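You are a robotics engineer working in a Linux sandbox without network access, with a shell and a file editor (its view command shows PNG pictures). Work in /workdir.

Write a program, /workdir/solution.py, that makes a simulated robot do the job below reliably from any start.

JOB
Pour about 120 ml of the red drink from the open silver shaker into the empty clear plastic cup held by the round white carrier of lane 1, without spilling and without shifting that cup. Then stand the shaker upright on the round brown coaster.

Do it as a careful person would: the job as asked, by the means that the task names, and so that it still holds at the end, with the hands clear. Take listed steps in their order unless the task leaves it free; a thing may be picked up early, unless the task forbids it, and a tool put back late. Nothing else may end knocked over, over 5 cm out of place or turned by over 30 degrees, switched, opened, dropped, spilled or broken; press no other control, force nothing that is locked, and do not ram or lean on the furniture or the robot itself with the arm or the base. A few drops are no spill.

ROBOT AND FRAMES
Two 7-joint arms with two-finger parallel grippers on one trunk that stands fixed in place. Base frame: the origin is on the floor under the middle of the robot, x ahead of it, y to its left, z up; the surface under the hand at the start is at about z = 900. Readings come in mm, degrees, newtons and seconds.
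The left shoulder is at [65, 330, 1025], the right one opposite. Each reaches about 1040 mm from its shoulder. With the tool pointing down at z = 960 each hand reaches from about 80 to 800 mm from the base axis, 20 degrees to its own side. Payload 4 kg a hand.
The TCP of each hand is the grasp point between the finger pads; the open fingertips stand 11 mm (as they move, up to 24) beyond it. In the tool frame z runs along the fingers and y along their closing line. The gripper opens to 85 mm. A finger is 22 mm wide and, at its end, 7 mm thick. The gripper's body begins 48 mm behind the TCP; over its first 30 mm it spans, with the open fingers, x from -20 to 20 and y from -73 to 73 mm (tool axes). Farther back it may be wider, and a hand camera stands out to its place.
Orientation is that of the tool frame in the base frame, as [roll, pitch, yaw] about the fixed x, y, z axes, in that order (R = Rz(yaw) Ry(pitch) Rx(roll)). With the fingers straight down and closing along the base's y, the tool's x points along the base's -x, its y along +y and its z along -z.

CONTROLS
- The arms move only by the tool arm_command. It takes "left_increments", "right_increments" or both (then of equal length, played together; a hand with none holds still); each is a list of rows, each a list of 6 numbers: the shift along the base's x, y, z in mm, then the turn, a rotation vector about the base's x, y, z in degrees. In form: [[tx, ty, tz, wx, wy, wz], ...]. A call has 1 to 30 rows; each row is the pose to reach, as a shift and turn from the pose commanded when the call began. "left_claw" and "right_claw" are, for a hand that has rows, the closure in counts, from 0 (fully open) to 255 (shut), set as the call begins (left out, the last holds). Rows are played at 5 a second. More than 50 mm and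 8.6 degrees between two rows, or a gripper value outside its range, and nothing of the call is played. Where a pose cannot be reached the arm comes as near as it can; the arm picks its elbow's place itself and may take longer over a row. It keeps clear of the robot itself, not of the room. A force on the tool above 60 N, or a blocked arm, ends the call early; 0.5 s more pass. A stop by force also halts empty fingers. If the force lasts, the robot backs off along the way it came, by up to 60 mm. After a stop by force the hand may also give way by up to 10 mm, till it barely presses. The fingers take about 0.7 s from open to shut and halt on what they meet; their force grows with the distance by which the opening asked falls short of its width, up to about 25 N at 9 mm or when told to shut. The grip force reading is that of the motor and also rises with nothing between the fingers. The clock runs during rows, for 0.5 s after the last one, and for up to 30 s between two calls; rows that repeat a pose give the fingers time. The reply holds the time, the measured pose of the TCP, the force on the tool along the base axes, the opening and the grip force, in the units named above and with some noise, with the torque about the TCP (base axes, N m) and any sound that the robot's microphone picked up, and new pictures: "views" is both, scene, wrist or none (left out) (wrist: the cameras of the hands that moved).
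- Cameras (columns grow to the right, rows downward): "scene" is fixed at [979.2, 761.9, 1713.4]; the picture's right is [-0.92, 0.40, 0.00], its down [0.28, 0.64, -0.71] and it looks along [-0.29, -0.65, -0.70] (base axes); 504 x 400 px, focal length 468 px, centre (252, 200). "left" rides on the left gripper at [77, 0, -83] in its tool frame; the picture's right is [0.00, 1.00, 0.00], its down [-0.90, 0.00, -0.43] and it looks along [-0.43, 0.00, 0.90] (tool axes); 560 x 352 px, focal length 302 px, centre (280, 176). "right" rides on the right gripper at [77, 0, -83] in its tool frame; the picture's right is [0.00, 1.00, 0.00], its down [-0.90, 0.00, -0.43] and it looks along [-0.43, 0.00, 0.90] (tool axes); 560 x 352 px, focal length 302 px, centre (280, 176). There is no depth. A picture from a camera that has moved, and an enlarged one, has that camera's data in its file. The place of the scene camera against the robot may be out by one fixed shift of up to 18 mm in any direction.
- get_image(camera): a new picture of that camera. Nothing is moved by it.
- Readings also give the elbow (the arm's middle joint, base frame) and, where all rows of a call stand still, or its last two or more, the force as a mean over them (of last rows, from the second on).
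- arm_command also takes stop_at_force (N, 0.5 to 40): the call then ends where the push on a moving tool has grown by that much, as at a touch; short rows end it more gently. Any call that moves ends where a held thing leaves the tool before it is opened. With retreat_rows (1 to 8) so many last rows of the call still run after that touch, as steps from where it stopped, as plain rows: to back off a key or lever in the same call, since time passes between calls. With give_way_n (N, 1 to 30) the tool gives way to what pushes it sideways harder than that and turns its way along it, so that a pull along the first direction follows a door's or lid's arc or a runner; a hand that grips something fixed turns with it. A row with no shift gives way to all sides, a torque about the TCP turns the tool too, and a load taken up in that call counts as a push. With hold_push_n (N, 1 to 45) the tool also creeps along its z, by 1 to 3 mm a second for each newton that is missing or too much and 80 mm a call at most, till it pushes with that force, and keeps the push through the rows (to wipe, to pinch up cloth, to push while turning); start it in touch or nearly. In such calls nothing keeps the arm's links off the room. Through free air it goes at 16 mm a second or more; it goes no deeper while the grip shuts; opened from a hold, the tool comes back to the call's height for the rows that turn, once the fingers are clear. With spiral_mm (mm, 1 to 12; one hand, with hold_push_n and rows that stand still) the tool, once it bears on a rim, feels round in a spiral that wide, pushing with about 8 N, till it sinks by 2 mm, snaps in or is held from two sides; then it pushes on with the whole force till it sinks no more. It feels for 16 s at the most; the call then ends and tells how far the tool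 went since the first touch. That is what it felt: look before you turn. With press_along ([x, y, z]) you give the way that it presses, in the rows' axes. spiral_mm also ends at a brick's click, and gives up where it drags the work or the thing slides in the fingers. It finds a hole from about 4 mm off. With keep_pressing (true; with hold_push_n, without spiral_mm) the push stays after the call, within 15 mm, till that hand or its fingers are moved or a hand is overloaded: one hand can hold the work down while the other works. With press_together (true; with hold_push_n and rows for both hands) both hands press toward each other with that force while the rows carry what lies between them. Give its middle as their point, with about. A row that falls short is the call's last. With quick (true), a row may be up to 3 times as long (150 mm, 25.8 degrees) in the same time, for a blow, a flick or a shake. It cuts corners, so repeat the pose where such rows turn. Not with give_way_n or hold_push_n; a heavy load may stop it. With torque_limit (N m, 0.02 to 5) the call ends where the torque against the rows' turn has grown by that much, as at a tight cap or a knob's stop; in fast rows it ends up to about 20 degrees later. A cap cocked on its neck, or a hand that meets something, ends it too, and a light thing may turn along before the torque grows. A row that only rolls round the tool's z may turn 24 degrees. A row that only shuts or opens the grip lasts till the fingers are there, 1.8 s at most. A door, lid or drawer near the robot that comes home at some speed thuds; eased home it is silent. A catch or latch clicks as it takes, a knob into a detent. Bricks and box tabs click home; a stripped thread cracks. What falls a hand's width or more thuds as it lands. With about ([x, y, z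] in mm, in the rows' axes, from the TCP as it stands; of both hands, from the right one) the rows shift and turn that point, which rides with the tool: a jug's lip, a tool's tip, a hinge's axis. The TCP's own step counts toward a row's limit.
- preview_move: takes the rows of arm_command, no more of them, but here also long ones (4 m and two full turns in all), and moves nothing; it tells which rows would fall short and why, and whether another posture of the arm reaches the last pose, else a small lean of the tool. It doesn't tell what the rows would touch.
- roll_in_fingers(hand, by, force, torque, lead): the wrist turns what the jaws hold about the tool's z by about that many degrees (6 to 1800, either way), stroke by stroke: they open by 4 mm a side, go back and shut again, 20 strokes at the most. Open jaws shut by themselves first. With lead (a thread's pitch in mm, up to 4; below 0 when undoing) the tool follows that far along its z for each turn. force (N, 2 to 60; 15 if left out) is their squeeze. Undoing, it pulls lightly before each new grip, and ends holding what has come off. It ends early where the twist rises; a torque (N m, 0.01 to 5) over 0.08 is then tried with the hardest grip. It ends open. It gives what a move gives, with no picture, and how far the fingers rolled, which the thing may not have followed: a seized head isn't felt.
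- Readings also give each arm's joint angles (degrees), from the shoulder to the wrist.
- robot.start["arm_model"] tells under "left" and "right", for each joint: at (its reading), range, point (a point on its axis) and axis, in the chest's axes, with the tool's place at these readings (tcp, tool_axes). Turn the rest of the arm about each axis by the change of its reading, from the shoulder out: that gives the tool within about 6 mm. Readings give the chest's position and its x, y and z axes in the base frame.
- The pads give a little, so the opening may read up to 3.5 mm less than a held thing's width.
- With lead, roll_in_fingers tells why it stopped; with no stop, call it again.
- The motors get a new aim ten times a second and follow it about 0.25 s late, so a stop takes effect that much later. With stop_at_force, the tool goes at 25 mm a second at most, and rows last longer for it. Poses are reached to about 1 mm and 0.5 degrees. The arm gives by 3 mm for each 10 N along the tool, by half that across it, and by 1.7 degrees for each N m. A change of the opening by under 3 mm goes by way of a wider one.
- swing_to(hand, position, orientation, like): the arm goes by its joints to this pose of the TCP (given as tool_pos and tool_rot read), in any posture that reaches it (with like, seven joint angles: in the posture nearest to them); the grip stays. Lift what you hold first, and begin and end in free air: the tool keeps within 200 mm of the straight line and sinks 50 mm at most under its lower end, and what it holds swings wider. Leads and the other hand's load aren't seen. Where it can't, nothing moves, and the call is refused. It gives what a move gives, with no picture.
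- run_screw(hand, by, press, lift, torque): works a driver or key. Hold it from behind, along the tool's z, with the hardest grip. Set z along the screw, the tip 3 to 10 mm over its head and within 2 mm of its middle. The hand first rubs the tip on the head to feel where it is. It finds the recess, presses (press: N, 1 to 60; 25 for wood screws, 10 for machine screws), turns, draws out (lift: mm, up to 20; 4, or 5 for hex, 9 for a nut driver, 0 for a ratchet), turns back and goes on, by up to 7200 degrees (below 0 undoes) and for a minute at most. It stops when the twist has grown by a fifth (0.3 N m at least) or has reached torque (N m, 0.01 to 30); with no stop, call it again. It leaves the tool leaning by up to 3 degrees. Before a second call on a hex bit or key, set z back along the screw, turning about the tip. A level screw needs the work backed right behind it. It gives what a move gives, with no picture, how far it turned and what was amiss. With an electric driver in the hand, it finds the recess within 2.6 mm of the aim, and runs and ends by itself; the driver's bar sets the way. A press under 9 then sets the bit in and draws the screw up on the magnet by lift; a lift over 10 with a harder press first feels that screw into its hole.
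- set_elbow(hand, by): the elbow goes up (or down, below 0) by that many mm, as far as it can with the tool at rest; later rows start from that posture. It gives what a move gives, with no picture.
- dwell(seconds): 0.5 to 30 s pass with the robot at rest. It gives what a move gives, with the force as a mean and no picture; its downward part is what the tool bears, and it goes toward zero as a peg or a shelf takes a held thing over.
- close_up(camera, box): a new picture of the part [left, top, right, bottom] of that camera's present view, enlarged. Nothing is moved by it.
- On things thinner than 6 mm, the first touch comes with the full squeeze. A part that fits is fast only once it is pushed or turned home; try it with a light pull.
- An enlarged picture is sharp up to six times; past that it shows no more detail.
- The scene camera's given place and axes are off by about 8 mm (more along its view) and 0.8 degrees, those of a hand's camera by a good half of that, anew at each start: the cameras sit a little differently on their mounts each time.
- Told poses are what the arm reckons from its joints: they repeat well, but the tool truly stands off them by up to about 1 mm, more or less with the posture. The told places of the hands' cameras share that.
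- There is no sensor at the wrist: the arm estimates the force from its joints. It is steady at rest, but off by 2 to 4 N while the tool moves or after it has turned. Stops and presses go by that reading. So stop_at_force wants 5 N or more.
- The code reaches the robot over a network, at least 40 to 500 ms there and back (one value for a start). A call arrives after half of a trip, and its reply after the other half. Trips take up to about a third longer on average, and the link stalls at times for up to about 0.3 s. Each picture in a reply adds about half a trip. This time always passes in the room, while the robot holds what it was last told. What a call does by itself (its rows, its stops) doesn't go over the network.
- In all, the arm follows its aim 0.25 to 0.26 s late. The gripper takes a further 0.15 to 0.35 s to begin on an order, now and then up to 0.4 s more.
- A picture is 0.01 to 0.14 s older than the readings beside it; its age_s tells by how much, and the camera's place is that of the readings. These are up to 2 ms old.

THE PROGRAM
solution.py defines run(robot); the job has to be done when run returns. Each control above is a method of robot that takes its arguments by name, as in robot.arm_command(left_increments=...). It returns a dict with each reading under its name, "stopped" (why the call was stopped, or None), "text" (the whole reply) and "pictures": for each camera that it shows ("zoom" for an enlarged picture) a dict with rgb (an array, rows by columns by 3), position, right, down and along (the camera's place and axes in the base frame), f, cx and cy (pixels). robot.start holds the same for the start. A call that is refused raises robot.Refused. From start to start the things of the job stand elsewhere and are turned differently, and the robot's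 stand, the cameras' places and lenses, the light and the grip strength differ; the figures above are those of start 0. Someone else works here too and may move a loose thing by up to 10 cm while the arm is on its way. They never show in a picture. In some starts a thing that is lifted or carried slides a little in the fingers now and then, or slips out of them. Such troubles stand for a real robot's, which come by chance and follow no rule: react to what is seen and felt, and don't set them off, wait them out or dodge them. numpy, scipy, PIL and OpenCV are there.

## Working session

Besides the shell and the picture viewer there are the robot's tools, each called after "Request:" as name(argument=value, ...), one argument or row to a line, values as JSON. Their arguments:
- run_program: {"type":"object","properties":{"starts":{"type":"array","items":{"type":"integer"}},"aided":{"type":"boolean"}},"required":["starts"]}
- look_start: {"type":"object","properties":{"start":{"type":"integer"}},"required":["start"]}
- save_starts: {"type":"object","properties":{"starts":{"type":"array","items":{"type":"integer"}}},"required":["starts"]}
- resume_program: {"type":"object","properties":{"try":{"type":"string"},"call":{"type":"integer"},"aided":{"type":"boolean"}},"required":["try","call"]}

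Start 0 reads:
clock: 0.0
left_tool_pos: [307.2, 218.4, 1212.8]
left_tool_rot: [179.9, -0.1, -180.0]
left_contact_force: [0.0, 0.0, 0.0]
left_moment: [0.0, 0.0, 0.0]
left_opening: 85.2
left_grasp_force: 0.1
left_joint angles: [86.1, -9.9, 49.5, 81.3, 7.8, 105.1, 144.9]
left_elbow: [62.9, 398.1, 1439.9]
right_tool_pos: [365.4, -88.1, 1187.9]
right_tool_rot: [180.0, 0.0, -179.9]
right_contact_force: [0.0, 0.0, 0.0]
right_moment: [0.0, 0.0, 0.0]
right_opening: 85.2
right_grasp_force: 0.1
right_joint angles: [38.1, 11.1, 0.0, 68.0, 0.0, 100.9, 141.9]
right_elbow: [127.1, -284.0, 1437.9]
chest position: [0.1, 0.0, 1025.0]
chest axes: [[1.0, -0.0002, 0.0], [0.0002, 1.0, 0.0], [0.0, 0.0, 1.0]]
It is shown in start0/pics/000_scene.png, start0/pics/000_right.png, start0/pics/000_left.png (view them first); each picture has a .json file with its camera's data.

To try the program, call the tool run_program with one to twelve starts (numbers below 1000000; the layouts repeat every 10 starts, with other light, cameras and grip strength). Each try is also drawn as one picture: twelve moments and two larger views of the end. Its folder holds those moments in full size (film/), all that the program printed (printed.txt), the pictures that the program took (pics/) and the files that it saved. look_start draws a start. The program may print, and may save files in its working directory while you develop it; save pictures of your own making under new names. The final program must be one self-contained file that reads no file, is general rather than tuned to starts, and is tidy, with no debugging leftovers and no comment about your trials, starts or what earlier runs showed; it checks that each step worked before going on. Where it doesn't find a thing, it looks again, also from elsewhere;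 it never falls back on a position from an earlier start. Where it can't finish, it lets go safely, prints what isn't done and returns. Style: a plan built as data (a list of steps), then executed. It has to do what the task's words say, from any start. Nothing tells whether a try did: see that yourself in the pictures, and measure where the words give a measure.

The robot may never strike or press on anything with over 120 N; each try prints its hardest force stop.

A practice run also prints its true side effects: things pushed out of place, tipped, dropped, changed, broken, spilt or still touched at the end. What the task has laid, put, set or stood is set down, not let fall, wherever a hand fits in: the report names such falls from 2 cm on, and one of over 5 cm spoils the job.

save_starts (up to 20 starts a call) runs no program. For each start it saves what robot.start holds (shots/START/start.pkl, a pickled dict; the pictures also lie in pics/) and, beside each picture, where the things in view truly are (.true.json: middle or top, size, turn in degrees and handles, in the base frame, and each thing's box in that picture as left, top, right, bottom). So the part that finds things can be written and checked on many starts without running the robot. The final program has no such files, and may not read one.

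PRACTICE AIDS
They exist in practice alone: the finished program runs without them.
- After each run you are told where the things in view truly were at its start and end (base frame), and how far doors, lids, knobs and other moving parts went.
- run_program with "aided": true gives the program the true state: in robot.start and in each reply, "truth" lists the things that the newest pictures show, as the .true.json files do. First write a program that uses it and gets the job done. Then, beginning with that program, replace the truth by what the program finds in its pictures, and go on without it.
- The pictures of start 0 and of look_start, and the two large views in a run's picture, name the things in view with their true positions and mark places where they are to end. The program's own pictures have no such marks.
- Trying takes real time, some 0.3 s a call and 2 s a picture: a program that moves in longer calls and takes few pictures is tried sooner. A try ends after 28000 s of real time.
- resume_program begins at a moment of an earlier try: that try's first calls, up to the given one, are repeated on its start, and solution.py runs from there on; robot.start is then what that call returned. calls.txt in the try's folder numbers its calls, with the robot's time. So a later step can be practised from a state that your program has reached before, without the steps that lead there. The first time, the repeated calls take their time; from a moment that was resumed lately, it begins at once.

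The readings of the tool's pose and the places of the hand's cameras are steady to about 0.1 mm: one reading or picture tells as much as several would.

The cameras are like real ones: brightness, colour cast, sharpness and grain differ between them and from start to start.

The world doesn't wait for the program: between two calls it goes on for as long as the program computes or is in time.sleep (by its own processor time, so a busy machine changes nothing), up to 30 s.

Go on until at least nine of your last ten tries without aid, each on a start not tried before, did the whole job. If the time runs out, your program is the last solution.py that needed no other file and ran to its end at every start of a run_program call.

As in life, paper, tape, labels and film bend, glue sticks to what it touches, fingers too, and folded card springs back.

```bash
cd /workdir && ls -laR . | head -50 && for f in start0/pics/*.json; do echo $f; cat $f; echo; done; nproc; python3 -c "import cv2, scipy, numpy; print(cv2.__version__, scipy.__version__, numpy.__version__)"
```

```text
.:
total 16
drwxr-xr-x  4 agent agent 4096 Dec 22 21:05 .
drwxr-xr-x 22 root  root  4096 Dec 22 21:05 ..
drwxr-xr-x  2 agent agent 4096 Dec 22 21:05 pics
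drwxr-xr-x  3 agent agent 4096 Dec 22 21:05 start0

./pics:
total 8
drwxr-xr-x 2 agent agent 4096 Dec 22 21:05 .
drwxr-xr-x 4 agent agent 4096 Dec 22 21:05 ..

./start0:
total 12
drwxr-xr-x 3 agent agent 4096 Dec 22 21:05 .
drwxr-xr-x 4 agent agent 4096 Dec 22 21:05 ..
drwxr-xr-x 2 agent agent 4096 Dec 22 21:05 pics

./start0/pics:
total 744
drwxr-xr-x 2 agent agent   4096 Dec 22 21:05 .
drwxr-xr-x 3 agent agent   4096 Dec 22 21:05 ..
-rw-r--r-- 1 agent agent    193 Jan  1  1970 000_left.json
-rw-r--r-- 1 agent agent 252871 Jan  1  1970 000_left.png
-rw-r--r-- 1 agent agent    192 Jan  1  1970 000_right.json
-rw-r--r-- 1 agent agent 192344 Jan  1  1970 000_right.png
-rw-r--r-- 1 agent agent    194 Jan  1  1970 000_scene.json
-rw-r--r-- 1 agent agent 291331 Jan  1  1970 000_scene.png
start0/pics/000_left.json
{"position": [229.9, 219.2, 1296.4], "right": [0.0003, 1.0, 0.0012], "down": [0.9037, -0.0008, 0.4282], "along": [0.4282, 0.0009, -0.9037], "f": 301.9, "cx": 280.0, "cy": 176.0, "age_s": 0.036}
start0/pics/000_right.json
{"position": [288.3, -88.5, 1270.3], "right": [-0.0011, 1.0, 0.0002], "down": [0.9034, 0.001, 0.4287], "along": [0.4287, 0.0007, -0.9034], "f": 301.9, "cx": 280.0, "cy": 176.0, "age_s": 0.016}
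start0/pics/000_scene.json
{"position": [979.2, 761.9, 1713.4], "right": [-0.9161, 0.401, 0.0], "down": [0.2816, 0.6433, -0.7119], "along": [-0.2855, -0.6521, -0.7023], "f": 467.5, "cx": 252.0, "cy": 200.0, "age_s": 0.06}
2
4.12.0 1.16.1 2.3.5
```

View /workdir/start0/pics/000_scene.png

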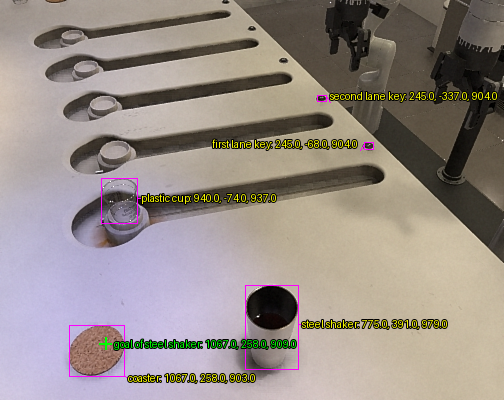

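View /workdir/start0/pics/000_right.png

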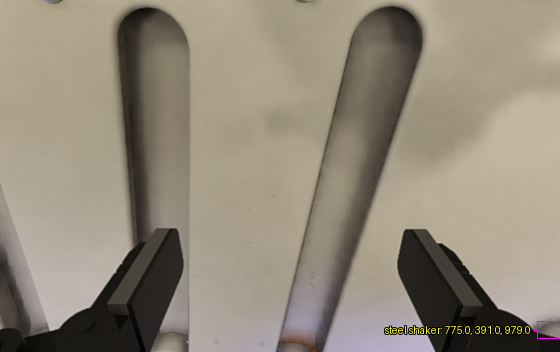

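View /workdir/start0/pics/000_left.png

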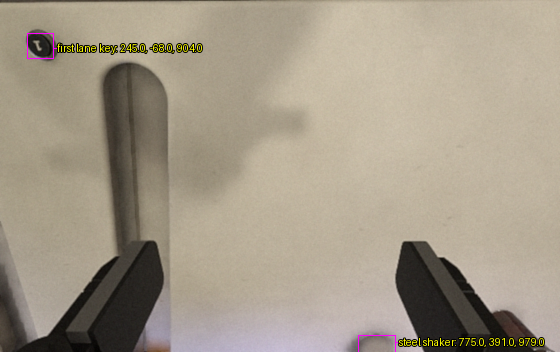

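Request:
save_starts(
  starts=[0,1,2,3,4,5,6,7,8,9,10,11,12,13,14,15,16,17,18,19],
)

```text
shots/0: start.pkl, pics/000_scene.true.json, pics/000_right.true.json, pics/000_left.true.json
shots/1: start.pkl, pics/000_scene.true.json, pics/000_right.true.json, pics/000_left.true.json
shots/2: start.pkl, pics/000_scene.true.json, pics/000_right.true.json, pics/000_left.true.json
shots/3: start.pkl, pics/000_scene.true.json, pics/000_right.true.json, pics/000_left.true.json
shots/4: start.pkl, pics/000_scene.true.json, pics/000_right.true.json, pics/000_left.true.json
shots/5: start.pkl, pics/000_scene.true.json, pics/000_right.true.json, pics/000_left.true.json
shots/6: start.pkl, pics/000_scene.true.json, pics/000_right.true.json, pics/000_left.true.json
shots/7: start.pkl, pics/000_scene.true.json, pics/000_right.true.json, pics/000_left.true.json
shots/8: start.pkl, pics/000_scene.true.json, pics/000_right.true.json, pics/000_left.true.json
shots/9: start.pkl, pics/000_scene.true.json, pics/000_right.true.json, pics/000_left.true.json
shots/10: start.pkl, pics/000_scene.true.json, pics/000_right.true.json, pics/000_left.true.json
shots/11: start.pkl, pics/000_scene.true.json, pics/000_right.true.json, pics/000_left.true.json
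shots/12: start.pkl, pics/000_scene.true.json, pics/000_right.true.json, pics/000_left.true.json
shots/13: start.pkl, pics/000_scene.true.json, pics/000_right.true.json, pics/000_left.true.json
shots/14: start.pkl, pics/000_scene.true.json, pics/000_right.true.json, pics/000_left.true.json
shots/15: start.pkl, pics/000_scene.true.json, pics/000_right.true.json, pics/000_left.true.json
shots/16: start.pkl, pics/000_scene.true.json, pics/000_right.true.json, pics/000_left.true.json
shots/17: start.pkl, pics/000_scene.true.json, pics/000_right.true.json, pics/000_left.true.json
shots/18: start.pkl, pics/000_scene.true.json, pics/000_right.true.json, pics/000_left.true.json
shots/19: start.pkl, pics/000_scene.true.json, pics/000_right.true.json, pics/000_left.true.json
```

```bash
cd /workdir && cat shots/0/pics/000_scene.true.json; echo; python3 -c "
import pickle, json, numpy as np
s=pickle.load(open('shots/0/start.pkl','rb'))
for k,v in s.items():
    if k=='pictures':
        for c,p in v.items(): print(c,{a:(b if a!='rgb' else b.shape) for a,b in p.items()})
    else: print(k,v)
for i in range(20):
    s=pickle.load(open(f'shots/{i}/start.pkl','rb'))
    t=json.load(open(f'shots/{i}/pics/000_scene.true.json'))
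    print(i, s['left_tool_pos'], s['right_tool_pos'], s['pictures']['scene']['position'], s['pictures']['scene']['along'], s['pictures']['scene']['f'], s['chest position'])
    print('   ', t)
"
```

```text
{"time_s": 0.0, "things": [{"name": "steel shaker", "centre": [775.0, 391.0, 979.0], "size": [87.0, 85.0, 158.0], "yaw": -124.0, "tilt": 0, "foot_top_z": [900.0, 1058.0], "box": [245, 285, 298, 369]}, {"name": "plastic cup", "centre": [940.0, -74.0, 937.0], "size": [77.0, 75.0, 82.0], "yaw": -28.0, "tilt": 0, "foot_top_z": [895.0, 978.0], "box": [101, 178, 137, 223]}, {"name": "coaster", "centre": [1067.0, 258.0, 903.0], "size": [100.0, 100.0, 6.0], "yaw": -115.0, "tilt": 0, "foot_top_z": [900.0, 906.0], "box": [69, 325, 124, 376]}, {"name": "first lane key", "centre": [245.0, -68.0, 904.0], "handles": [[245.0, -68.0, 907.0]], "moves": "slides", "axis": [0.0, 0.0, -1.0], "now": -0.0, "shut_open": [0.0, 3.0], "box": [364, 142, 373, 149]}, {"name": "second lane key", "centre": [245.0, -337.0, 904.0], "handles": [[245.0, -337.0, 907.0]], "moves": "slides", "axis": [0.0, 0.0, -1.0], "now": -0.0, "shut_open": [0.0, 3.0], "box": [317, 95, 326, 101]}]}
stopped None
text clock: 0.0
left_tool_pos: [307.2, 218.4, 1212.8]
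left_tool_rot: [179.9, -0.1, -180.0]
left_contact_force: [0.0, 0.0, 0.0]
left_moment: [0.0, 0.0, 0.0]
left_opening: 85.2
left_grasp_force: 0.1
left_joint angles: [86.1, -9.9, 49.5, 81.3, 7.8, 105.1, 144.9]
left_elbow: [62.9, 398.1, 1439.9]
right_tool_pos: [365.4, -88.1, 1187.9]
right_tool_rot: [180.0, 0.0, -179.9]
right_contact_force: [0.0, 0.0, 0.0]
right_moment: [0.0, 0.0, 0.0]
right_opening: 85.2
right_grasp_force: 0.1
right_joint angles: [38.1, 11.1, 0.0, 68.0, 0.0, 100.9, 141.9]
right_elbow: [127.1, -284.0, 1437.9]
chest position: [0.1, 0.0, 1025.0]
chest axes: [[1.0, -0.0002, 0.0], [0.0002, 1.0, 0.0], [0.0, 0.0, 1.0]]
clock 0.0
left_tool_pos [307.2, 218.4, 1212.8]
left_tool_rot [179.9, -0.1, -180.0]
left_contact_force [0.0, 0.0, 0.0]
left_moment [0.0, 0.0, 0.0]
left_opening 85.2
left_grasp_force 0.1
left_joint angles [86.1, -9.9, 49.5, 81.3, 7.8, 105.1, 144.9]
left_elbow [62.9, 398.1, 1439.9]
right_tool_pos [365.4, -88.1, 1187.9]
right_tool_rot [180.0, 0.0, -179.9]
right_contact_force [0.0, 0.0, 0.0]
right_moment [0.0, 0.0, 0.0]
right_opening 85.2
right_grasp_force 0.1
right_joint angles [38.1, 11.1, 0.0, 68.0, 0.0, 100.9, 141.9]
right_elbow [127.1, -284.0, 1437.9]
chest position [0.1, 0.0, 1025.0]
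chest axes [[1.0, -0.0002, 0.0], [0.0002, 1.0, 0.0], [0.0, 0.0, 1.0]]
scene {'position': array([ 979.2,  761.9, 1713.4]), 'right': array([-0.9161,  0.401 ,  0.    ]), 'down': array([ 0.2816,  0.6433, -0.7119]), 'along': array([-0.2855, -0.6521, -0.7023]), 'f': 467.5, 'cx': 252.0, 'cy': 200.0, 'age_s': 0.06, 'rgb': (400, 504, 3)}
right {'position': array([ 288.3,  -88.5, 1270.3]), 'right': array([-1.1e-03,  1.0e+00,  2.0e-04]), 'down': array([0.9034, 0.001 , 0.4287]), 'along': array([ 4.287e-01,  7.000e-04, -9.034e-01]), 'f': 301.9, 'cx': 280.0, 'cy': 176.0, 'age_s': 0.016, 'rgb': (352, 560, 3)}
left {'position': array([ 229.9,  219.2, 1296.4]), 'right': array([3.0e-04, 1.0e+00, 1.2e-03]), 'down': array([ 9.037e-01, -8.000e-04,  4.282e-01]), 'along': array([ 4.282e-01,  9.000e-04, -9.037e-01]), 'f': 301.9, 'cx': 280.0, 'cy': 176.0, 'age_s': 0.036, 'rgb': (352, 560, 3)}
arm_model {'left': {'at': [86.15, -9.9, 49.46, 81.34, 7.81, 105.09, 144.9], 'range': [[-175.0, 175.0], [-126.0, 126.0], [-175.0, 175.0], [2.0, 145.0], [-175.0, 175.0], [-117.0, 117.0], [-175.0, 175.0]], 'point': [[60.0, 330.0, -128.4], [65.4, 330.4, 0.0], [69.3, 366.9, 207.2], [63.1, 397.9, 415.3], [224.0, 277.1, 470.1], [307.6, 218.2, 497.5], [307.3, 218.3, 330.0]], 'axis': [[0.0, 0.0, -1.0], [0.9977, 0.0672, 0.0], [-0.0116, 0.1716, 0.9851], [0.5983, 0.7906, -0.1307], [0.7903, -0.5553, 0.2588], [0.5748, 0.8183, 0.0007], [-0.001, 0.0015, -1.0]], 'slides': [False, False, False, False, False, False, False], 'tcp': [307.2, 218.5, 188.0], 'tool_axes': [[-1.0, -0.0003, 0.001], [-0.0003, 1.0, 0.0015], [-0.001, 0.0015, -1.0]]}, 'right': {'at': [38.15, 11.09, -0.04, 67.98, -0.03, 100.93, 141.9], 'range': [[-175.0, 175.0], [-126.0, 126.0], [-175.0, 175.0], [2.0, 145.0], [-175.0, 175.0], [-117.0, 117.0], [-175.0, 175.0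]], 'point': [[60.0, -330.0, -128.4], [63.3, -334.2, 0.0], [99.1, -314.3, 206.5], [126.9, -284.3, 412.9], [283.8, -152.7, 452.5], [365.5, -88.3, 472.6], [365.3, -88.0, 305.1]], 'axis': [[0.0, 0.0, 1.0], [-0.6177, 0.7864, 0.0], [-0.1512, -0.1188, -0.9813], [-0.6183, 0.786, 0.0001], [-0.7717, -0.607, -0.1897], [-0.6183, 0.7859, 0.0007], [0.0003, -0.0007, 1.0]], 'slides': [False, False, False, False, False, False, False], 'tcp': [365.3, -87.9, 163.1], 'tool_axes': [[-1.0, -0.0017, 0.0003], [-0.0017, 1.0, 0.0007], [-0.0003, 0.0007, -1.0]]}}
0 [307.2, 218.4, 1212.8] [365.4, -88.1, 1187.9] [ 979.2  761.9 1713.4] [-0.2855 -0.6521 -0.7023] 467.5 [0.1, 0.0, 1025.0]
    {'time_s': 0.0, 'things': [{'name': 'steel shaker', 'centre': [775.0, 391.0, 979.0], 'size': [87.0, 85.0, 158.0], 'yaw': -124.0, 'tilt': 0, 'foot_top_z': [900.0, 1058.0], 'box': [245, 285, 298, 369]}, {'name': 'plastic cup', 'centre': [940.0, -74.0, 937.0], 'size': [77.0, 75.0, 82.0], 'yaw': -28.0, 'tilt': 0, 'foot_top_z': [895.0, 978.0], 'box': [101, 178, 137, 223]}, {'name': 'coaster', 'centre': [1067.0, 258.0, 903.0], 'size': [100.0, 100.0, 6.0], 'yaw': -115.0, 'tilt': 0, 'foot_top_z': [900.0, 906.0], 'box': [69, 325, 124, 376]}, {'name': 'first lane key', 'centre': [245.0, -68.0, 904.0], 'handles': [[245.0, -68.0, 907.0]], 'moves': 'slides', 'axis': [0.0, 0.0, -1.0], 'now': -0.0, 'shut_open': [0.0, 3.0], 'box': [364, 142, 373, 149]}, {'name': 'second lane key', 'centre': [245.0, -337.0, 904.0], 'handles': [[245.0, -337.0, 907.0]], 'moves': 'slides', 'axis': [0.0, 0.0, -1.0], 'now': -0.0, 'shut_open': [0.0, 3.0], 'box': [317, 95, 326, 101]}]}
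1 [288.3, 595.6, 1187.7] [354.2, -126.5, 1188.2] [ 751.9 -675.7 2075.5] [-0.0932  0.6293 -0.7716] 544.0 [0.2, -0.1, 1024.7]
    {'time_s': 0.0, 'things': [{'name': 'steel shaker', 'centre': [587.0, 188.0, 979.0], 'size': [87.0, 85.0, 158.0], 'yaw': -83.0, 'tilt': 0, 'foot_top_z': [900.0, 1058.0], 'box': [216, 177, 251, 237]}, {'name': 'plastic cup', 'centre': [940.0, -124.0, 937.0], 'size': [77.0, 75.0, 82.0], 'yaw': -28.0, 'tilt': 0, 'foot_top_z': [895.0, 978.0], 'box': [352, 324, 390, 369]}, {'name': 'coaster', 'centre': [730.0, 179.0, 903.0], 'size': [100.0, 100.0, 6.0], 'yaw': 34.0, 'tilt': 0, 'foot_top_z': [900.0, 906.0], 'box': [268, 222, 306, 253]}, {'name': 'first lane key', 'centre': [245.0, -118.0, 904.0], 'handles': [[245.0, -118.0, 907.0]], 'moves': 'slides', 'axis': [0.0, 0.0, -1.0], 'now': -0.0, 'shut_open': [0.0, 3.0], 'box': [66, 307, 78, 317]}, {'name': 'cup of red drink', 'centre': [525.0, 457.0, 941.0], 'size': [77.0, 75.0, 82.0], 'yaw': -70.0, 'tilt': 0, 'foot_top_z': [900.0, 982.0], 'box': [214, 126, 243, 162]}, {'name': 'second lane key', 'centre': [245.0, -387.0, 904.0], 'handles': [[245.0, -387.0, 907.0]], 'moves': 'slides', 'axis': [0.0, 0.0, -1.0], 'now': -0.0, 'shut_open': [0.0, 3.0]}]}
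2 [325.9, 187.8, 1187.5] [337.6, -166.3, 1187.5] [ 745.1  503.2 1767.9] [-0.1346 -0.5767 -0.8058] 436.0 [-0.1, 0.0, 1024.8]
    {'time_s': 0.0, 'things': [{'name': 'steel shaker', 'centre': [697.0, 113.0, 979.0], 'size': [87.0, 85.0, 158.0], 'yaw': -160.0, 'tilt': 0, 'foot_top_z': [900.0, 1058.0], 'box': [201, 231, 247, 300]}, {'name': 'plastic cup', 'centre': [940.0, -124.0, 937.0], 'size': [77.0, 75.0, 82.0], 'yaw': -28.0, 'tilt': 0, 'foot_top_z': [895.0, 978.0], 'box': [81, 186, 121, 230]}, {'name': 'coaster', 'centre': [874.0, 91.0, 903.0], 'size': [100.0, 100.0, 6.0], 'yaw': -144.0, 'tilt': 0, 'foot_top_z': [900.0, 906.0], 'box': [120, 273, 168, 318]}, {'name': 'first lane key', 'centre': [245.0, -118.0, 904.0], 'handles': [[245.0, -118.0, 907.0]], 'moves': 'slides', 'axis': [0.0, 0.0, -1.0], 'now': -0.0, 'shut_open': [0.0, 3.0], 'box': [376, 165, 387, 173]}, {'name': 'second lane key', 'centre': [245.0, -387.0, 904.0], 'handles': [[245.0, -387.0, 907.0]], 'moves': 'slides', 'axis': [0.0, 0.0, -1.0], 'now': -0.0, 'shut_open': [0.0, 3.0], 'box': [340, 97, 350, 104]}, {'name': 'cup of red drink', 'centre': [525.0, 442.0, 941.0], 'size': [77.0, 75.0, 82.0], 'yaw': -70.0, 'tilt': 0, 'foot_top_z': [900.0, 982.0]}]}
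3 [318.5, 201.7, 1223.9] [372.6, -51.8, 1187.4] [ 184.8  566.1 1744.7] [ 0.4845 -0.5401 -0.6882] 423.8 [-0.1, 0.0, 1024.8]
    {'time_s': 0.0, 'things': [{'name': 'steel shaker', 'centre': [492.0, 303.0, 979.0], 'size': [87.0, 85.0, 158.0], 'yaw': 156.0, 'tilt': 0, 'foot_top_z': [900.0, 1058.0], 'box': [197, 320, 247, 397]}, {'name': 'plastic cup', 'centre': [940.0, -124.0, 937.0], 'size': [77.0, 75.0, 82.0], 'yaw': -28.0, 'tilt': 0, 'foot_top_z': [895.0, 978.0], 'box': [204, 155, 232, 190]}, {'name': 'coaster', 'centre': [739.0, 269.0, 903.0], 'size': [100.0, 100.0, 6.0], 'yaw': 178.0, 'tilt': 0, 'foot_top_z': [900.0, 906.0], 'box': [139, 283, 183, 320]}, {'name': 'first lane key', 'centre': [245.0, -118.0, 904.0], 'handles': [[245.0, -118.0, 907.0]], 'moves': 'slides', 'axis': [0.0, 0.0, -1.0], 'now': -0.0, 'shut_open': [0.0, 3.0], 'box': [430, 312, 442, 322]}]}
4 [301.6, 583.3, 1187.9] [363.3, -97.8, 1187.4] [ 617.2  770.2 1880.4] [-0.0618 -0.6039 -0.7947] 457.8 [-0.0, -0.0, 1024.7]
    {'time_s': 0.0, 'things': [{'name': 'steel shaker', 'centre': [581.0, 158.0, 979.0], 'size': [87.0, 85.0, 158.0], 'yaw': -19.0, 'tilt': 0, 'foot_top_z': [900.0, 1058.0], 'box': [216, 201, 255, 264]}, {'name': 'plastic cup', 'centre': [940.0, -124.0, 937.0], 'size': [77.0, 75.0, 82.0], 'yaw': -28.0, 'tilt': 0, 'foot_top_z': [895.0, 978.0], 'box': [79, 147, 112, 186]}, {'name': 'coaster', 'centre': [718.0, 84.0, 903.0], 'size': [100.0, 100.0, 6.0], 'yaw': -66.0, 'tilt': 0, 'foot_top_z': [900.0, 906.0], 'box': [161, 216, 201, 249]}, {'name': 'first lane key', 'centre': [245.0, -118.0, 904.0], 'handles': [[245.0, -118.0, 907.0]], 'moves': 'slides', 'axis': [0.0, 0.0, -1.0], 'now': -0.0, 'shut_open': [0.0, 3.0], 'box': [341, 159, 350, 166]}, {'name': 'cup of red drink', 'centre': [525.0, 463.0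, 941.0], 'size': [77.0, 75.0, 82.0], 'yaw': -70.0, 'tilt': 0, 'foot_top_z': [900.0, 982.0], 'box': [255, 343, 298, 391]}, {'name': 'second lane key', 'centre': [245.0, -387.0, 904.0], 'handles': [[245.0, -387.0, 907.0]], 'moves': 'slides', 'axis': [0.0, 0.0, -1.0], 'now': -0.0, 'shut_open': [0.0, 3.0]}]}
5 [267.8, 611.9, 1187.4] [370.8, -63.4, 1187.4] [1222.8 -180.5 1780.8] [-0.584   0.2468 -0.7733] 365.8 [0.0, 0.0, 1024.9]
    {'time_s': 0.0, 'things': [{'name': 'steel shaker', 'centre': [625.0, 271.0, 979.0], 'size': [87.0, 85.0, 158.0], 'yaw': 84.0, 'tilt': 0, 'foot_top_z': [900.0, 1058.0], 'box': [302, 157, 334, 211]}, {'name': 'plastic cup', 'centre': [940.0, -124.0, 937.0], 'size': [77.0, 75.0, 82.0], 'yaw': -28.0, 'tilt': 0, 'foot_top_z': [895.0, 978.0], 'box': [206, 322, 244, 365]}, {'name': 'coaster', 'centre': [425.0, 222.0, 903.0], 'size': [100.0, 100.0, 6.0], 'yaw': -67.0, 'tilt': 0, 'foot_top_z': [900.0, 906.0], 'box': [256, 155, 285, 177]}, {'name': 'cup of red drink', 'centre': [409.0, 555.0, 941.0], 'size': [77.0, 75.0, 82.0], 'yaw': -70.0, 'tilt': 0, 'foot_top_z': [900.0, 982.0], 'box': [344, 112, 367, 143]}, {'name': 'first lane key', 'centre': [245.0, -118.0, 904.0], 'handles': [[245.0, -118.0, 907.0]], 'moves': 'slides', 'axis': [0.0, 0.0, -1.0], 'now': -0.0, 'shut_open': [0.0, 3.0], 'box': [155, 156, 163, 162]}, {'name': 'second lane key', 'centre': [245.0, -387.0, 904.0], 'handles': [[245.0, -387.0, 907.0]], 'moves': 'slides', 'axis': [0.0, 0.0, -1.0], 'now': -0.0, 'shut_open': [0.0, 3.0], 'box': [74, 179, 83, 185]}]}
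6 [328.8, 182.6, 1187.6] [362.9, -98.6, 1187.6] [ 593.9 -600.5 1609.9] [ 0.0922  0.7836 -0.6144] 461.8 [-0.1, -0.0, 1025.0]
    {'time_s': 0.0, 'things': [{'name': 'steel shaker', 'centre': [612.0, 184.0, 979.0], 'size': [87.0, 85.0, 158.0], 'yaw': -5.0, 'tilt': 0, 'foot_top_z': [900.0, 1058.0], 'box': [200, 171, 243, 247]}, {'name': 'plastic cup', 'centre': [940.0, -74.0, 937.0], 'size': [77.0, 75.0, 82.0], 'yaw': -28.0, 'tilt': 0, 'foot_top_z': [895.0, 978.0], 'box': [390, 273, 438, 331]}, {'name': 'coaster', 'centre': [813.0, 157.0, 903.0], 'size': [100.0, 100.0, 6.0], 'yaw': -19.0, 'tilt': 0, 'foot_top_z': [900.0, 906.0], 'box': [292, 224, 336, 255]}, {'name': 'first lane key', 'centre': [245.0, -68.0, 904.0], 'handles': [[245.0, -68.0, 907.0]], 'moves': 'slides', 'axis': [0.0, 0.0, -1.0], 'now': -0.0, 'shut_open': [0.0, 3.0], 'box': [19, 342, 35, 356]}]}
7 [358.6, 287.6, 1221.1] [456.3, -55.4, 1186.8] [ 922.4  587.1 1828.1] [-0.2767 -0.529  -0.8022] 464.5 [-0.1, 0.1, 1024.7]
    {'time_s': 0.0, 'things': [{'name': 'steel shaker', 'centre': [573.0, 375.0, 979.0], 'size': [87.0, 85.0, 158.0], 'yaw': -81.0, 'tilt': 0, 'foot_top_z': [900.0, 1058.0], 'box': [343, 278, 398, 347]}, {'name': 'plastic cup', 'centre': [940.0, -124.0, 937.0], 'size': [77.0, 75.0, 82.0], 'yaw': -28.0, 'tilt': 0, 'foot_top_z': [895.0, 978.0], 'box': [86, 189, 124, 233]}, {'name': 'coaster', 'centre': [888.0, 223.0, 903.0], 'size': [100.0, 100.0, 6.0], 'yaw': -69.0, 'tilt': 0, 'foot_top_z': [900.0, 906.0], 'box': [162, 314, 211, 362]}, {'name': 'first lane key', 'centre': [245.0, -118.0, 904.0], 'handles': [[245.0, -118.0, 907.0]], 'moves': 'slides', 'axis': [0.0, 0.0, -1.0], 'now': -0.0, 'shut_open': [0.0, 3.0], 'box': [348, 126, 357, 133]}]}
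8 [293.9, 233.6, 1234.2] [365.1, -91.1, 1187.2] [ 645.1  713.9 1824.6] [-0.025  -0.6048 -0.796 ] 441.6 [-0.2, 0.0, 1024.8]
    {'time_s': 0.0, 'things': [{'name': 'steel shaker', 'centre': [689.0, 297.0, 979.0], 'size': [87.0, 85.0, 158.0], 'yaw': 176.0, 'tilt': 0, 'foot_top_z': [900.0, 1058.0], 'box': [212, 255, 257, 321]}, {'name': 'plastic cup', 'centre': [990.0, -74.0, 937.0], 'size': [77.0, 75.0, 82.0], 'yaw': -28.0, 'tilt': 0, 'foot_top_z': [895.0, 978.0], 'box': [99, 151, 134, 191]}, {'name': 'coaster', 'centre': [819.0, 362.0, 903.0], 'size': [100.0, 100.0, 6.0], 'yaw': 135.0, 'tilt': 0, 'foot_top_z': [900.0, 906.0], 'box': [152, 316, 200, 364]}, {'name': 'first lane key', 'centre': [295.0, -68.0, 904.0], 'handles': [[295.0, -68.0, 907.0]], 'moves': 'slides', 'axis': [0.0, 0.0, -1.0], 'now': -0.0, 'shut_open': [0.0, 3.0], 'box': [375, 171, 385, 179]}, {'name': 'second lane key', 'centre': [295.0, -337.0, 904.0], 'handles': [[295.0, -337.0, 907.0]], 'moves': 'slides', 'axis': [0.0, 0.0, -1.0], 'now': -0.0, 'shut_open': [0.0, 3.0], 'box': [357, 105, 365, 112]}]}
9 [278.8, 603.1, 1219.3] [369.0, -74.1, 1188.5] [ 677.4  824.4 1886.1] [-0.1271 -0.6384 -0.7591] 417.4 [0.0, 0.0, 1024.6]
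    {'time_s': 0.0, 'things': [{'name': 'steel shaker', 'centre': [576.0, 326.0, 979.0], 'size': [87.0, 85.0, 158.0], 'yaw': -145.0, 'tilt': 0, 'foot_top_z': [900.0, 1058.0], 'box': [230, 250, 268, 307]}, {'name': 'plastic cup', 'centre': [990.0, -124.0, 937.0], 'size': [77.0, 75.0, 82.0], 'yaw': -28.0, 'tilt': 0, 'foot_top_z': [895.0, 978.0], 'box': [75, 167, 104, 200]}, {'name': 'coaster', 'centre': [760.0, 135.0, 903.0], 'size': [100.0, 100.0, 6.0], 'yaw': 43.0, 'tilt': 0, 'foot_top_z': [900.0, 906.0], 'box': [155, 233, 191, 263]}, {'name': 'first lane key', 'centre': [295.0, -118.0, 904.0], 'handles': [[295.0, -118.0, 907.0]], 'moves': 'slides', 'axis': [0.0, 0.0, -1.0], 'now': -0.0, 'shut_open': [0.0, 3.0], 'box': [302, 161, 310, 168]}, {'name': 'cup of red drink', 'centre': [538.0, 555.0, 941.0], 'size': [77.0, 75.0, 82.0], 'yaw': -70.0, 'tilt': 0, 'foot_top_z': [900.0, 982.0], 'box': [268, 353, 306, 397]}, {'name': 'second lane key', 'centre': [295.0, -387.0, 904.0], 'handles': [[295.0, -387.0, 907.0]], 'moves': 'slides', 'axis': [0.0, 0.0, -1.0], 'now': -0.0, 'shut_open': [0.0, 3.0]}]}
10 [263.7, 615.0, 1187.5] [456.5, -54.2, 1188.0] [ 788.1  855.9 1898.1] [-0.192  -0.6238 -0.7576] 383.1 [0.0, 0.1, 1024.8]
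    {'time_s': 0.0, 'things': [{'name': 'steel shaker', 'centre': [775.0, 391.0, 979.0], 'size': [87.0, 85.0, 158.0], 'yaw': -124.0, 'tilt': 0, 'foot_top_z': [900.0, 1058.0], 'box': [174, 269, 211, 324]}, {'name': 'plastic cup', 'centre': [940.0, -74.0, 937.0], 'size': [77.0, 75.0, 82.0], 'yaw': -28.0, 'tilt': 0, 'foot_top_z': [895.0, 978.0], 'box': [103, 175, 131, 207]}, {'name': 'coaster', 'centre': [1067.0, 258.0, 903.0], 'size': [100.0, 100.0, 6.0], 'yaw': -115.0, 'tilt': 0, 'foot_top_z': [900.0, 906.0], 'box': [66, 280, 104, 315]}, {'name': 'first lane key', 'centre': [245.0, -68.0, 904.0], 'handles': [[245.0, -68.0, 907.0]], 'moves': 'slides', 'axis': [0.0, 0.0, -1.0], 'now': -0.0, 'shut_open': [0.0, 3.0], 'box': [310, 158, 318, 164]}]}
11 [288.0, 596.0, 1187.7] [357.9, -115.2, 1216.2] [ 990.6 -264.5 1874.8] [-0.4266  0.2872 -0.8576] 314.0 [-0.2, 0.0, 1024.8]
    {'time_s': 0.0, 'things': [{'name': 'steel shaker', 'centre': [587.0, 188.0, 979.0], 'size': [87.0, 85.0, 158.0], 'yaw': -83.0, 'tilt': 0, 'foot_top_z': [900.0, 1058.0], 'box': [286, 156, 314, 200]}, {'name': 'plastic cup', 'centre': [940.0, -124.0, 937.0], 'size': [77.0, 75.0, 82.0], 'yaw': -28.0, 'tilt': 0, 'foot_top_z': [895.0, 978.0], 'box': [271, 314, 302, 347]}, {'name': 'coaster', 'centre': [730.0, 179.0, 903.0], 'size': [100.0, 100.0, 6.0], 'yaw': 34.0, 'tilt': 0, 'foot_top_z': [900.0, 906.0], 'box': [303, 211, 333, 238]}, {'name': 'first lane key', 'centre': [245.0, -118.0, 904.0], 'handles': [[245.0, -118.0, 907.0]], 'moves': 'slides', 'axis': [0.0, 0.0, -1.0], 'now': -0.0, 'shut_open': [0.0, 3.0], 'box': [170, 165, 177, 171]}, {'name': 'cup of red drink', 'centre': [525.0, 457.0, 941.0], 'size': [77.0, 75.0, 82.0], 'yaw': -70.0, 'tilt': 0, 'foot_top_z': [900.0, 982.0], 'box': [331, 127, 355, 155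]}, {'name': 'second lane key', 'centre': [245.0, -387.0, 904.0], 'handles': [[245.0, -387.0, 907.0]], 'moves': 'slides', 'axis': [0.0, 0.0, -1.0], 'now': -0.0, 'shut_open': [0.0, 3.0], 'box': [101, 199, 109, 206]}]}
12 [347.4, 144.1, 1187.5] [343.8, -154.6, 1187.9] [ 681.4 -712.4 1514.3] [-0.0358  0.8488 -0.5275] 439.3 [-0.0, 0.0, 1024.7]
    {'time_s': 0.0, 'things': [{'name': 'steel shaker', 'centre': [697.0, 113.0, 979.0], 'size': [87.0, 85.0, 158.0], 'yaw': -160.0, 'tilt': 0, 'foot_top_z': [900.0, 1058.0], 'box': [255, 166, 296, 243]}, {'name': 'plastic cup', 'centre': [940.0, -124.0, 937.0], 'size': [77.0, 75.0, 82.0], 'yaw': -28.0, 'tilt': 0, 'foot_top_z': [895.0, 978.0], 'box': [390, 267, 440, 327]}, {'name': 'coaster', 'centre': [874.0, 91.0, 903.0], 'size': [100.0, 100.0, 6.0], 'yaw': -144.0, 'tilt': 0, 'foot_top_z': [900.0, 906.0], 'box': [330, 228, 376, 256]}, {'name': 'first lane key', 'centre': [245.0, -118.0, 904.0], 'handles': [[245.0, -118.0, 907.0]], 'moves': 'slides', 'axis': [0.0, 0.0, -1.0], 'now': -0.0, 'shut_open': [0.0, 3.0], 'box': [30, 298, 46, 309]}, {'name': 'second lane key', 'centre': [245.0, -387.0, 904.0], 'handles': [[245.0, -387.0, 907.0]], 'moves': 'slides', 'axis': [0.0, 0.0, -1.0], 'now': -0.0, 'shut_open': [0.0, 3.0]}, {'name': 'cup of red drink', 'centre': [525.0, 442.0, 941.0], 'size': [77.0, 75.0, 82.0], 'yaw': -70.0, 'tilt': 0, 'foot_top_z': [900.0, 982.0], 'box': [199, 137, 228, 173]}]}
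13 [310.5, 213.1, 1222.8] [364.7, -93.5, 1187.8] [ 199.5  493.1 1802.8] [ 0.4884 -0.4372 -0.7552] 391.5 [0.2, -0.1, 1024.6]
    {'time_s': 0.0, 'things': [{'name': 'steel shaker', 'centre': [492.0, 303.0, 979.0], 'size': [87.0, 85.0, 158.0], 'yaw': 156.0, 'tilt': 0, 'foot_top_z': [900.0, 1058.0], 'box': [201, 297, 245, 359]}, {'name': 'plastic cup', 'centre': [940.0, -124.0, 937.0], 'size': [77.0, 75.0, 82.0], 'yaw': -28.0, 'tilt': 0, 'foot_top_z': [895.0, 978.0], 'box': [230, 137, 256, 170]}, {'name': 'coaster', 'centre': [739.0, 269.0, 903.0], 'size': [100.0, 100.0, 6.0], 'yaw': 178.0, 'tilt': 0, 'foot_top_z': [900.0, 906.0], 'box': [159, 251, 198, 285]}, {'name': 'first lane key', 'centre': [245.0, -118.0, 904.0], 'handles': [[245.0, -118.0, 907.0]], 'moves': 'slides', 'axis': [0.0, 0.0, -1.0], 'now': -0.0, 'shut_open': [0.0, 3.0]}, {'name': 'second lane key', 'centre': [245.0, -387.0, 904.0], 'handles': [[245.0, -387.0, 907.0]], 'moves': 'slides', 'axis': [0.0, 0.0, -1.0], 'now': -0.0, 'shut_open': [0.0, 3.0], 'box': [472, 247, 483, 256]}]}
14 [301.7, 582.6, 1187.6] [343.9, -152.6, 1187.6] [ 766.9 -392.8 1847.8] [-0.167   0.5312 -0.8306] 360.0 [0.0, -0.0, 1024.8]
    {'time_s': 0.0, 'things': [{'name': 'steel shaker', 'centre': [581.0, 158.0, 979.0], 'size': [87.0, 85.0, 158.0], 'yaw': -19.0, 'tilt': 0, 'foot_top_z': [900.0, 1058.0], 'box': [230, 176, 263, 227]}, {'name': 'plastic cup', 'centre': [940.0, -124.0, 937.0], 'size': [77.0, 75.0, 82.0], 'yaw': -28.0, 'tilt': 0, 'foot_top_z': [895.0, 978.0], 'box': [338, 325, 377, 364]}, {'name': 'coaster', 'centre': [718.0, 84.0, 903.0], 'size': [100.0, 100.0, 6.0], 'yaw': -66.0, 'tilt': 0, 'foot_top_z': [900.0, 906.0], 'box': [267, 236, 302, 269]}, {'name': 'first lane key', 'centre': [245.0, -118.0, 904.0], 'handles': [[245.0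, -118.0, 907.0]], 'moves': 'slides', 'axis': [0.0, 0.0, -1.0], 'now': -0.0, 'shut_open': [0.0, 3.0], 'box': [97, 263, 107, 273]}, {'name': 'cup of red drink', 'centre': [525.0, 463.0, 941.0], 'size': [77.0, 75.0, 82.0], 'yaw': -70.0, 'tilt': 0, 'foot_top_z': [900.0, 982.0], 'box': [247, 118, 271, 150]}, {'name': 'second lane key', 'centre': [245.0, -387.0, 904.0], 'handles': [[245.0, -387.0, 907.0]], 'moves': 'slides', 'axis': [0.0, 0.0, -1.0], 'now': -0.0, 'shut_open': [0.0, 3.0], 'box': [37, 363, 49, 375]}]}
15 [267.5, 611.4, 1187.6] [370.1, -67.0, 1187.5] [ 740.3  954.3 1779.7] [-0.2263 -0.7518 -0.6194] 431.3 [0.1, 0.0, 1024.7]
    {'time_s': 0.0, 'things': [{'name': 'steel shaker', 'centre': [625.0, 271.0, 979.0], 'size': [87.0, 85.0, 158.0], 'yaw': 84.0, 'tilt': 0, 'foot_top_z': [900.0, 1058.0], 'box': [197, 243, 234, 309]}, {'name': 'plastic cup', 'centre': [940.0, -124.0, 937.0], 'size': [77.0, 75.0, 82.0], 'yaw': -28.0, 'tilt': 0, 'foot_top_z': [895.0, 978.0], 'box': [70, 197, 100, 232]}, {'name': 'coaster', 'centre': [425.0, 222.0, 903.0], 'size': [100.0, 100.0, 6.0], 'yaw': -67.0, 'tilt': 0, 'foot_top_z': [900.0, 906.0], 'box': [268, 255, 304, 283]}, {'name': 'cup of red drink', 'centre': [409.0, 555.0, 941.0], 'size': [77.0, 75.0, 82.0], 'yaw': -70.0, 'tilt': 0, 'foot_top_z': [900.0, 982.0], 'box': [331, 339, 371, 389]}, {'name': 'first lane key', 'centre': [245.0, -118.0, 904.0], 'handles': [[245.0, -118.0, 907.0]], 'moves': 'slides', 'axis': [0.0, 0.0, -1.0], 'now': -0.0, 'shut_open': [0.0, 3.0], 'box': [298, 183, 305, 189]}]}
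16 [315.6, 204.0, 1229.1] [365.0, -89.2, 1187.3] [ 465.4  811.6 1994.7] [ 0.1467 -0.6646 -0.7326] 549.5 [-0.1, 0.0, 1024.8]
    {'time_s': 0.0, 'things': [{'name': 'steel shaker', 'centre': [612.0, 184.0, 979.0], 'size': [87.0, 85.0, 158.0], 'yaw': -5.0, 'tilt': 0, 'foot_top_z': [900.0, 1058.0], 'box': [226, 263, 269, 332]}, {'name': 'plastic cup', 'centre': [940.0, -74.0, 937.0], 'size': [77.0, 75.0, 82.0], 'yaw': -28.0, 'tilt': 0, 'foot_top_z': [895.0, 978.0], 'box': [128, 180, 161, 221]}, {'name': 'coaster', 'centre': [813.0, 157.0, 903.0], 'size': [100.0, 100.0, 6.0], 'yaw': -19.0, 'tilt': 0, 'foot_top_z': [900.0, 906.0], 'box': [145, 274, 188, 312]}, {'name': 'first lane key', 'centre': [245.0, -68.0, 904.0], 'handles': [[245.0, -68.0, 907.0]], 'moves': 'slides', 'axis': [0.0, 0.0, -1.0], 'now': -0.0, 'shut_open': [0.0, 3.0]}]}
17 [387.9, 246.6, 1187.5] [363.9, -94.2, 1187.6] [ 626.8  696.6 1795.7] [-0.028  -0.6457 -0.763 ] 463.4 [-0.0, 0.0, 1025.0]
    {'time_s': 0.0, 'things': [{'name': 'steel shaker', 'centre': [573.0, 375.0, 979.0], 'size': [87.0, 85.0, 158.0], 'yaw': -81.0, 'tilt': 0, 'foot_top_z': [900.0, 1058.0], 'box': [255, 320, 308, 394]}, {'name': 'plastic cup', 'centre': [940.0, -124.0, 937.0], 'size': [77.0, 75.0, 82.0], 'yaw': -28.0, 'tilt': 0, 'foot_top_z': [895.0, 978.0], 'box': [97, 157, 133, 199]}, {'name': 'coaster', 'centre': [888.0, 223.0, 903.0], 'size': [100.0, 100.0, 6.0], 'yaw': -69.0, 'tilt': 0, 'foot_top_z': [900.0, 906.0], 'box': [99, 290, 147, 335]}]}
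18 [373.5, 268.6, 1187.6] [373.3, -48.9, 1187.6] [1278.5 -200.3 1680.1] [-0.5793  0.3276 -0.7464] 397.3 [-0.1, -0.2, 1024.8]
    {'time_s': 0.0, 'things': [{'name': 'steel shaker', 'centre': [689.0, 297.0, 979.0], 'size': [87.0, 85.0, 158.0], 'yaw': 176.0, 'tilt': 0, 'foot_top_z': [900.0, 1058.0], 'box': [287, 134, 323, 199]}, {'name': 'plastic cup', 'centre': [990.0, -74.0, 937.0], 'size': [77.0, 75.0, 82.0], 'yaw': -28.0, 'tilt': 0, 'foot_top_z': [895.0, 978.0], 'box': [203, 316, 249, 369]}, {'name': 'coaster', 'centre': [819.0, 362.0, 903.0], 'size': [100.0, 100.0, 6.0], 'yaw': 135.0, 'tilt': 0, 'foot_top_z': [900.0, 906.0], 'box': [328, 198, 368, 229]}, {'name': 'first lane key', 'centre': [295.0, -68.0, 904.0], 'handles': [[295.0, -68.0, 907.0]], 'moves': 'slides', 'axis': [0.0, 0.0, -1.0], 'now': -0.0, 'shut_open': [0.0, 3.0], 'box': [118, 146, 128, 153]}, {'name': 'second lane key', 'centre': [295.0, -337.0, 904.0], 'handles': [[295.0, -337.0, 907.0]], 'moves': 'slides', 'axis': [0.0, 0.0, -1.0], 'now': -0.0, 'shut_open': [0.0, 3.0], 'box': [22, 176, 33, 184]}]}
19 [329.4, 181.5, 1218.8] [369.9, -68.6, 1187.8] [ 670.8  655.3 1821.7] [-0.0416 -0.6215 -0.7823] 482.2 [0.0, -0.1, 1024.8]
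    {'time_s': 0.0, 'things': [{'name': 'steel shaker', 'centre': [576.0, 326.0, 979.0], 'size': [87.0, 85.0, 158.0], 'yaw': -145.0, 'tilt': 0, 'foot_top_z': [900.0, 1058.0], 'box': [266, 291, 317, 364]}, {'name': 'plastic cup', 'centre': [990.0, -124.0, 937.0], 'size': [77.0, 75.0, 82.0], 'yaw': -28.0, 'tilt': 0, 'foot_top_z': [895.0, 978.0], 'box': [77, 149, 114, 193]}, {'name': 'coaster', 'centre': [760.0, 135.0, 903.0], 'size': [100.0, 100.0, 6.0], 'yaw': 43.0, 'tilt': 0, 'foot_top_z': [900.0, 906.0], 'box': [170, 248, 216, 289]}, {'name': 'first lane key', 'centre': [295.0, -118.0, 904.0], 'handles': [[295.0, -118.0, 907.0]], 'moves': 'slides', 'axis': [0.0, 0.0, -1.0], 'now': -0.0, 'shut_open': [0.0, 3.0], 'box': [372, 167, 383, 176]}, {'name': 'second lane key', 'centre': [295.0, -387.0, 904.0], 'handles': [[295.0, -387.0, 907.0]], 'moves': 'slides', 'axis': [0.0, 0.0, -1.0], 'now': -0.0, 'shut_open': [0.0, 3.0], 'box': [352, 99, 361, 106]}]}
```

```bash
cd /workdir && python3 -c "
import pickle, numpy as np
from PIL import Image
ims=[pickle.load(open(f'shots/{i}/start.pkl','rb'))['pictures']['scene']['rgb'] for i in range(12)]
print([i.shape for i in ims])
m=np.vstack([np.hstack(ims[r*4:r*4+4]) for r in range(3)])
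Image.fromarray(m.astype('uint8')).save('pics/m_scene.png')
Image.fromarray(ims[0].astype('uint8')).resize((1512,1200),Image.LANCZOS).save('pics/s0.png')
"
```

```text
[(400, 504, 3), (400, 504, 3), (400, 504, 3), (400, 504, 3), (400, 504, 3), (400, 504, 3), (400, 504, 3), (400, 504, 3), (400, 504, 3), (400, 504, 3), (400, 504, 3), (400, 504, 3)]
```

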